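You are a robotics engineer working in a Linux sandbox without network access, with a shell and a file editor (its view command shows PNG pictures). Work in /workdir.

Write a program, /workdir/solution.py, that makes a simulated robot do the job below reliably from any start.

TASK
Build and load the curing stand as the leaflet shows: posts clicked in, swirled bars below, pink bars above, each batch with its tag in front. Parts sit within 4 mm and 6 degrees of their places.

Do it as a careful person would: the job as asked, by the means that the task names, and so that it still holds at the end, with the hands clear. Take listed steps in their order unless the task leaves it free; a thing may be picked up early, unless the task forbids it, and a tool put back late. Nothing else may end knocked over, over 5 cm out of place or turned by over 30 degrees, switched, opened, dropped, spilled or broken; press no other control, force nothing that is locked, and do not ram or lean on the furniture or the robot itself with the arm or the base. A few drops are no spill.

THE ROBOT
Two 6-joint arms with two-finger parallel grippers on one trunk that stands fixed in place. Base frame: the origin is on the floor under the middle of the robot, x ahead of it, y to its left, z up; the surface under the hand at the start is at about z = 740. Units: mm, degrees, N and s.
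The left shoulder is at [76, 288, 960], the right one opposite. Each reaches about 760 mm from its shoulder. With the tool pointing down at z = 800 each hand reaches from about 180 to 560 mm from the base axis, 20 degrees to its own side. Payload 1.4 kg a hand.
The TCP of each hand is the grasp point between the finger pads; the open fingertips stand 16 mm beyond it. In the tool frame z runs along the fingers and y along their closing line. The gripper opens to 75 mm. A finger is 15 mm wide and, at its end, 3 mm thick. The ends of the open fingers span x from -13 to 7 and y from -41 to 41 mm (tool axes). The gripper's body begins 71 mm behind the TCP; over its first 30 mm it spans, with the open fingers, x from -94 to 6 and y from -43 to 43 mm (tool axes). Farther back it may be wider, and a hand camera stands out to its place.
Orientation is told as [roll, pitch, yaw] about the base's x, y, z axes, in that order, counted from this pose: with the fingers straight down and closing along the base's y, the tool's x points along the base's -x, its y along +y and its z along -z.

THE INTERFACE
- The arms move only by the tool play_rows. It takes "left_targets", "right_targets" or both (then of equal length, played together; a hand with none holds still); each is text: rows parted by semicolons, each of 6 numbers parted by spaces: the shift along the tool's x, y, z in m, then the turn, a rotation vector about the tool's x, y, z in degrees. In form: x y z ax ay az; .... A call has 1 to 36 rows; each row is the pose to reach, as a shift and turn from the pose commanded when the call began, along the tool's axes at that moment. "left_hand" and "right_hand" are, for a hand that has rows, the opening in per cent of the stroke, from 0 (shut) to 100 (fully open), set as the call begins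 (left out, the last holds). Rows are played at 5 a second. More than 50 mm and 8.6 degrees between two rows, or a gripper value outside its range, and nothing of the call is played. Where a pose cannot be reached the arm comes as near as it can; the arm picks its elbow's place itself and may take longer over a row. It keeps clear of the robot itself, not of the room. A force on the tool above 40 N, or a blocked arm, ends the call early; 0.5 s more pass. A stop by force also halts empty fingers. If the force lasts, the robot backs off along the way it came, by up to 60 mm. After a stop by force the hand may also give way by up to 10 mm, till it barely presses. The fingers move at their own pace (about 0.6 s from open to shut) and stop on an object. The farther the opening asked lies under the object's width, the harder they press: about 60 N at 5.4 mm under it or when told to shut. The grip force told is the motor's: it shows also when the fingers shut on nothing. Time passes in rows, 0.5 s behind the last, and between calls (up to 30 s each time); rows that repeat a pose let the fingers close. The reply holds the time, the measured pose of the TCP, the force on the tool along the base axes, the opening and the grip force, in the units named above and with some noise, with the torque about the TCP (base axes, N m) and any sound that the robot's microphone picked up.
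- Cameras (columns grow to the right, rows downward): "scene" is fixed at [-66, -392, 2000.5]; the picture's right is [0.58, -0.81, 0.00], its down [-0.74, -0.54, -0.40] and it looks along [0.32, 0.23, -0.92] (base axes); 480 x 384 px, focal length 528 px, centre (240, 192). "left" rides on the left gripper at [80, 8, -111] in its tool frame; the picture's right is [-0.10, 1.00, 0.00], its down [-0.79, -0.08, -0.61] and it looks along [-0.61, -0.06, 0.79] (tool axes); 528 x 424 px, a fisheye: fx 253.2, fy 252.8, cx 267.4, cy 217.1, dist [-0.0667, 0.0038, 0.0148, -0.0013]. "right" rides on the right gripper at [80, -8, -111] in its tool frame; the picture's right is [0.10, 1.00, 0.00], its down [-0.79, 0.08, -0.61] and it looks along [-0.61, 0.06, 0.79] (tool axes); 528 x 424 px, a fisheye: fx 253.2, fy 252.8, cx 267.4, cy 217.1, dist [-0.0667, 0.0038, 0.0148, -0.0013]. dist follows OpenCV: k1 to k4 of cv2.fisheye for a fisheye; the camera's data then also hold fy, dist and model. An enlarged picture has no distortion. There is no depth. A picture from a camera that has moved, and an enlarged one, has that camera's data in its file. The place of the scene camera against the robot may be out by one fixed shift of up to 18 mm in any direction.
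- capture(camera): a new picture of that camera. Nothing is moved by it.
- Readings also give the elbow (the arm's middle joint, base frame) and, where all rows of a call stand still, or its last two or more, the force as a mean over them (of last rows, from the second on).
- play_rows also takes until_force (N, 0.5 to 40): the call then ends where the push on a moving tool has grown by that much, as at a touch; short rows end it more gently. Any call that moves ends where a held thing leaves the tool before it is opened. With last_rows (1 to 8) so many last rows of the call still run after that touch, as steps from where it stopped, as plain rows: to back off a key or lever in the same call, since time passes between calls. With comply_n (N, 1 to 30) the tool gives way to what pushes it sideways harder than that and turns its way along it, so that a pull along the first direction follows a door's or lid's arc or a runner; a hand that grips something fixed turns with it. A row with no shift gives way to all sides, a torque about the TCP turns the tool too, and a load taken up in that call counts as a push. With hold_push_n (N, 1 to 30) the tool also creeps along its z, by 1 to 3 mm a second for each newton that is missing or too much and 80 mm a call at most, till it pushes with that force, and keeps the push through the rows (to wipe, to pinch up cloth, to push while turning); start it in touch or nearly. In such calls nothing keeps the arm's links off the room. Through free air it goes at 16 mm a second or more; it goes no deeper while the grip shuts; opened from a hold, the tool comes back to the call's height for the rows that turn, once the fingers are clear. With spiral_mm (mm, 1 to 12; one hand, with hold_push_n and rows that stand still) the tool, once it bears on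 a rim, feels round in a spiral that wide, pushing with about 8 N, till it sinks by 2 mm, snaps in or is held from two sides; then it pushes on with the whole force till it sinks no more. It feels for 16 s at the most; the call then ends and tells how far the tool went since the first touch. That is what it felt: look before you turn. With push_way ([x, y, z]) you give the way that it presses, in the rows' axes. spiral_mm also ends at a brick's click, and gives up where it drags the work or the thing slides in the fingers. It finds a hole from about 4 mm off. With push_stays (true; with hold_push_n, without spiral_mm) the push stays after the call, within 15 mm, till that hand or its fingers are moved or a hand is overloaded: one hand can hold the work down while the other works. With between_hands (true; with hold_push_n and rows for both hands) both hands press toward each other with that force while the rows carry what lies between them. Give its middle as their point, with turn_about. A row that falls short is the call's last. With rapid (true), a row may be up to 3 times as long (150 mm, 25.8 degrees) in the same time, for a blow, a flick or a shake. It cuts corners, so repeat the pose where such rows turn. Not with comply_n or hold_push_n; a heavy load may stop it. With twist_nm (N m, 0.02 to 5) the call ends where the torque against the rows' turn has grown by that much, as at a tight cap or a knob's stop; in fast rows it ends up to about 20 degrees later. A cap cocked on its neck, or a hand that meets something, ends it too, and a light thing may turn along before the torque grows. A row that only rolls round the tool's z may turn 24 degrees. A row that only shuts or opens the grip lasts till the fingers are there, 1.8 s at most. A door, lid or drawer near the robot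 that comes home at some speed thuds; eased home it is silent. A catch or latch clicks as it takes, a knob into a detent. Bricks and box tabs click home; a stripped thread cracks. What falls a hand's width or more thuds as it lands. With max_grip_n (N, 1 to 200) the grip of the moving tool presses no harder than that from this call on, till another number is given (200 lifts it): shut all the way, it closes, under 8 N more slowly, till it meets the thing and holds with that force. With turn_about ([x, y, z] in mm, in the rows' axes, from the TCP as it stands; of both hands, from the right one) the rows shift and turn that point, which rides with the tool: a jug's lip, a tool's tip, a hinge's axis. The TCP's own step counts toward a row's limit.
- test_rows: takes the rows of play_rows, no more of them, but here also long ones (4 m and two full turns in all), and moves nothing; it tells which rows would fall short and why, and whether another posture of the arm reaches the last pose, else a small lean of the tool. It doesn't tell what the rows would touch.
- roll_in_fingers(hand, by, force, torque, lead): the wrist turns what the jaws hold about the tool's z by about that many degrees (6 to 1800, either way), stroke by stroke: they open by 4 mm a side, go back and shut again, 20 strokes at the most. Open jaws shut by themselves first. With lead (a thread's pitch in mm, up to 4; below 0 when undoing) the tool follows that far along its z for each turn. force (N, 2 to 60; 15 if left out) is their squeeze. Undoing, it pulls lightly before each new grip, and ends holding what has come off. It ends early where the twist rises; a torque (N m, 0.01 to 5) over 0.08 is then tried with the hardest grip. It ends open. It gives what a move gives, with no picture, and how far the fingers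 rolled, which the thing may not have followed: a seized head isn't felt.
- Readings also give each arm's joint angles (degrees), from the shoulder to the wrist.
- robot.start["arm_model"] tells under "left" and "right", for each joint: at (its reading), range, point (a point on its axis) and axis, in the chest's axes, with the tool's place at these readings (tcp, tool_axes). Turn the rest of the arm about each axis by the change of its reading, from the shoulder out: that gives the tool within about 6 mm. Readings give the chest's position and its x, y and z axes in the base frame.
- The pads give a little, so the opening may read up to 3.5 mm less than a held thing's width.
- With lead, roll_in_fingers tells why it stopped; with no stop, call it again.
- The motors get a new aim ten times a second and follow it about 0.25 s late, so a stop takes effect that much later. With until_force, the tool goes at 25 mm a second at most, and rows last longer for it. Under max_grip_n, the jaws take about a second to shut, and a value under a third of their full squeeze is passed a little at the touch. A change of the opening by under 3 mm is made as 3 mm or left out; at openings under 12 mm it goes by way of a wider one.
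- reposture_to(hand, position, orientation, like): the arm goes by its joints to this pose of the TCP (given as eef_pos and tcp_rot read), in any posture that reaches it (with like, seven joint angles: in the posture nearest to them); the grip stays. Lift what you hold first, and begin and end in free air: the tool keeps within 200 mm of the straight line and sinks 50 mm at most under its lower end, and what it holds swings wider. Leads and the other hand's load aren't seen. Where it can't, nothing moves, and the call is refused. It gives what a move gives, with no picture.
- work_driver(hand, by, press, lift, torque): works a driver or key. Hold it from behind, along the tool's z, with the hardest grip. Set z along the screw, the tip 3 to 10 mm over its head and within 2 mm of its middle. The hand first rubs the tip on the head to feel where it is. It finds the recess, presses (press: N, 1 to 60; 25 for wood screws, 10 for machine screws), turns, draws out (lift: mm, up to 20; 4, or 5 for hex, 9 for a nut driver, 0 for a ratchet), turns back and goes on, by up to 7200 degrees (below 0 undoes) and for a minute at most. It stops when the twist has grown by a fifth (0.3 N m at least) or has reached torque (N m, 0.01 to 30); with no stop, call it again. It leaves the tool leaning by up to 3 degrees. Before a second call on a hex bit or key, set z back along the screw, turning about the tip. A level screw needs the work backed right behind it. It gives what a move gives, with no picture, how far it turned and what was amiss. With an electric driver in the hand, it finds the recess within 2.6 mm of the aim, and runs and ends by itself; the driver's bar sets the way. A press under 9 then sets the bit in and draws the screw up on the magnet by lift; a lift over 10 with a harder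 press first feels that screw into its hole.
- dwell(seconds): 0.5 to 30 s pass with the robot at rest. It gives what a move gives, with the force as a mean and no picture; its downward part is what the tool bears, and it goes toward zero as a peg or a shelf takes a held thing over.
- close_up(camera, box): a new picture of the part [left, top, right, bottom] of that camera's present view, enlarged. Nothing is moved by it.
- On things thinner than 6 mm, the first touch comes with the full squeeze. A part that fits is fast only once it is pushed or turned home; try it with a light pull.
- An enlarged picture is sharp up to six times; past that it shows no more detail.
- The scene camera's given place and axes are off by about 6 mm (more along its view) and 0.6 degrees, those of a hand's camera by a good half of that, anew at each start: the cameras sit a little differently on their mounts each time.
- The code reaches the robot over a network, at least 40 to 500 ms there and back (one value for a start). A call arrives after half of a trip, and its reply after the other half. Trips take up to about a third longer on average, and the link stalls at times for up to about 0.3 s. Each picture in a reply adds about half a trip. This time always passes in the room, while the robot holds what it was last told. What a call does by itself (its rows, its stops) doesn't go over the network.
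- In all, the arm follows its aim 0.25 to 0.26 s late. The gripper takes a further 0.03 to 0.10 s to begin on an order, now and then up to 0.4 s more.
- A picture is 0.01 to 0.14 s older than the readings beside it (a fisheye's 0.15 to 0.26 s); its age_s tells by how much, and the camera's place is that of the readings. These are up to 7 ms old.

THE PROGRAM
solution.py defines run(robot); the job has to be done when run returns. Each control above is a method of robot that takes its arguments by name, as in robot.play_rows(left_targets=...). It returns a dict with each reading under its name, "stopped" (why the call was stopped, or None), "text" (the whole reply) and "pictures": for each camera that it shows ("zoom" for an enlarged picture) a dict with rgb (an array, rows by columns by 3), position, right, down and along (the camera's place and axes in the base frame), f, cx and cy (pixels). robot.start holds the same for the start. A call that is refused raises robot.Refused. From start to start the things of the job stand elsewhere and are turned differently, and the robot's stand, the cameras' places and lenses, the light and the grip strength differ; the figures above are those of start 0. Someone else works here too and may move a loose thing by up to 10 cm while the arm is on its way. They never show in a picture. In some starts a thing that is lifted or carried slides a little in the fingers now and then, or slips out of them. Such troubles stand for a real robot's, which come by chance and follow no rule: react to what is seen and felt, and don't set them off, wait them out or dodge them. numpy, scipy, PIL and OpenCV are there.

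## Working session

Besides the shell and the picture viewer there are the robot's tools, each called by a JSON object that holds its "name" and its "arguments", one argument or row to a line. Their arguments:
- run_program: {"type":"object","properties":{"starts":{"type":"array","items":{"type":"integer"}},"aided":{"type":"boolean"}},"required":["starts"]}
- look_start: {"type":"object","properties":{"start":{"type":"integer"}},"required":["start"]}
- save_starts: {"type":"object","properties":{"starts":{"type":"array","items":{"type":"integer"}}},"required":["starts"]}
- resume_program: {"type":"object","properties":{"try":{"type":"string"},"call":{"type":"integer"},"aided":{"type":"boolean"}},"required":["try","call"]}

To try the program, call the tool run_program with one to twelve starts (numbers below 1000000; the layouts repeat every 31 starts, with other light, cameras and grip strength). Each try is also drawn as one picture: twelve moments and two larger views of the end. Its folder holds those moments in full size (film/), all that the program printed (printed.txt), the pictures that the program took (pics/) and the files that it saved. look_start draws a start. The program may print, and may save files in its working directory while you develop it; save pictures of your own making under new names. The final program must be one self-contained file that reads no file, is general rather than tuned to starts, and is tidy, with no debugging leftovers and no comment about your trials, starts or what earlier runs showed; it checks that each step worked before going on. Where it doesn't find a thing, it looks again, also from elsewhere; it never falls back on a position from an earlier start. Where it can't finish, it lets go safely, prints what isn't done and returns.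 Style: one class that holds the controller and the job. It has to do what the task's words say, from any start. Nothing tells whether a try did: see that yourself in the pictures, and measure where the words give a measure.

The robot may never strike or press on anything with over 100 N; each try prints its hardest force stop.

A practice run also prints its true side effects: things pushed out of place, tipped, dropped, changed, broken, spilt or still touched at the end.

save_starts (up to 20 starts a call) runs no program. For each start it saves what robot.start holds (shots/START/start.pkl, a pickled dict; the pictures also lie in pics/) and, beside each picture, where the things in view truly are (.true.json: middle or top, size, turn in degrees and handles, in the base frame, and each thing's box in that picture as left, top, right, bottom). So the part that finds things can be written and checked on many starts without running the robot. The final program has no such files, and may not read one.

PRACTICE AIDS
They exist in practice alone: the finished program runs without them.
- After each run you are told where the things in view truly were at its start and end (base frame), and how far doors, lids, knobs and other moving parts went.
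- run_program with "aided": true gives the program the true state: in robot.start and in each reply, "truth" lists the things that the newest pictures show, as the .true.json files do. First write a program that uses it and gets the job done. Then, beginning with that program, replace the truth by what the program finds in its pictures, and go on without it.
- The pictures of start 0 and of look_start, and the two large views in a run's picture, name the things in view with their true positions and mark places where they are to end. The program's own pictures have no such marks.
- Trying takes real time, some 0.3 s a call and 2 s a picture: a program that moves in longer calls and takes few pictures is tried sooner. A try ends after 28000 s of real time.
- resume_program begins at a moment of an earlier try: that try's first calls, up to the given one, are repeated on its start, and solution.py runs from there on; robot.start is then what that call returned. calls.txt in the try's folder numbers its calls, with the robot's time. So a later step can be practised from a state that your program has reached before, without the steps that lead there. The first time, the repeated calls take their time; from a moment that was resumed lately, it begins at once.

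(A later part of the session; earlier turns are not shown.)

```bash
cd /workdir && ls -l --time-style=full-iso solution.py final_*.py 2>/dev/null; find . -maxdepth 2 -type d \( -name '*07[5-9]*' -o -name '*08[0-2]*' \) -printf '%TY-%Tm-%Td %TH:%TM  %p\n' | sort | awk 'NR==1||1' | tail -70
```

```text
-rw-r--r-- 1 agent agent 105644 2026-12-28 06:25:29.924905897 +0000 final_057.py
-rw-r--r-- 1 agent agent 108976 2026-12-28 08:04:38.290918727 +0000 final_065.py
-rw-r--r-- 1 agent agent 110242 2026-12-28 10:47:40.010859623 +0000 final_067.py
-rw-r--r-- 1 agent agent 115266 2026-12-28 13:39:53.788865842 +0000 final_077.py
-rw-r--r-- 1 agent agent 117071 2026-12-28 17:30:39.184357133 +0000 final_082.py
-rw-r--r-- 1 agent agent 117071 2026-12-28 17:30:39.176366318 +0000 solution.py
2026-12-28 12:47  ./runs/076_start13
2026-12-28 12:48  ./runs/076_start0
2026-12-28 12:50  ./runs/076_start1
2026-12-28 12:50  ./runs/076_start16
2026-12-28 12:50  ./runs/076_start26
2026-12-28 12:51  ./runs/076_start11
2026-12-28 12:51  ./runs/076_start24
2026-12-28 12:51  ./runs/076_start3
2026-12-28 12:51  ./runs/076_start4
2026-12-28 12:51  ./runs/076_start5
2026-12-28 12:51  ./runs/076_start7
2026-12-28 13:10  ./runs/076_start2
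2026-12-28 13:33  ./runs/077_start224
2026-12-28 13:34  ./runs/077_start241
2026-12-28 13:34  ./runs/077_start242
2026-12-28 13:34  ./runs/077_start243
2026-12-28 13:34  ./runs/077_start246
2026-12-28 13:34  ./runs/077_start247
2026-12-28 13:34  ./runs/077_start248
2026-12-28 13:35  ./runs/077_start240
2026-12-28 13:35  ./runs/077_start244
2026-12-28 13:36  ./runs/077_start2
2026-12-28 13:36  ./runs/077_start238
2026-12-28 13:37  ./runs/077_start245
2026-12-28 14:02  ./runs/078_start253
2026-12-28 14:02  ./runs/078_start260
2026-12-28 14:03  ./runs/078_start249
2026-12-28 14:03  ./runs/078_start252
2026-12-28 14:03  ./runs/078_start255
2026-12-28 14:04  ./runs/078_start250
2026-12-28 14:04  ./runs/078_start254
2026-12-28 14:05  ./runs/078_start251
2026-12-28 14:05  ./runs/078_start256
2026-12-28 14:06  ./runs/078_start258
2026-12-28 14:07  ./runs/078_start259
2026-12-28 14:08  ./runs/078_start257
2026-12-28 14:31  ./runs/079_start196
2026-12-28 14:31  ./runs/079_start227
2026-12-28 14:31  ./runs/079_start289
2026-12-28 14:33  ./runs/079_start258
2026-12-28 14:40  ./runs/080_start255
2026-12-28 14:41  ./runs/080_start249
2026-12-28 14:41  ./runs/080_start251
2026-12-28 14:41  ./runs/080_start253
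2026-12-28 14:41  ./runs/080_start254
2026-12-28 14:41  ./runs/080_start258
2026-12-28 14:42  ./runs/080_start250
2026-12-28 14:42  ./runs/080_start259
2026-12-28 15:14  ./runs/081_start272
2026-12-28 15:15  ./runs/081_start262
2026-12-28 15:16  ./runs/081_start264
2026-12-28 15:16  ./runs/081_start271
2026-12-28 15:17  ./runs/081_start268
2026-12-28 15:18  ./runs/081_start261
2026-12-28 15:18  ./runs/081_start266
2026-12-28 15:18  ./runs/081_start269
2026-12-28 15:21  ./runs/081_start265
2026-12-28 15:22  ./runs/081_start258
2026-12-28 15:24  ./runs/081_start267
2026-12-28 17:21  ./runs/081_start270
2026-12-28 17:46  ./runs/082_start282
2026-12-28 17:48  ./runs/082_start273
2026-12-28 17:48  ./runs/082_start274
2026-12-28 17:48  ./runs/082_start275
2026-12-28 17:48  ./runs/082_start278
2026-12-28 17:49  ./runs/082_start276
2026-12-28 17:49  ./runs/082_start277
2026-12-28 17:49  ./runs/082_start279
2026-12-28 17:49  ./runs/082_start280
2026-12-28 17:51  ./runs/082_start281
```

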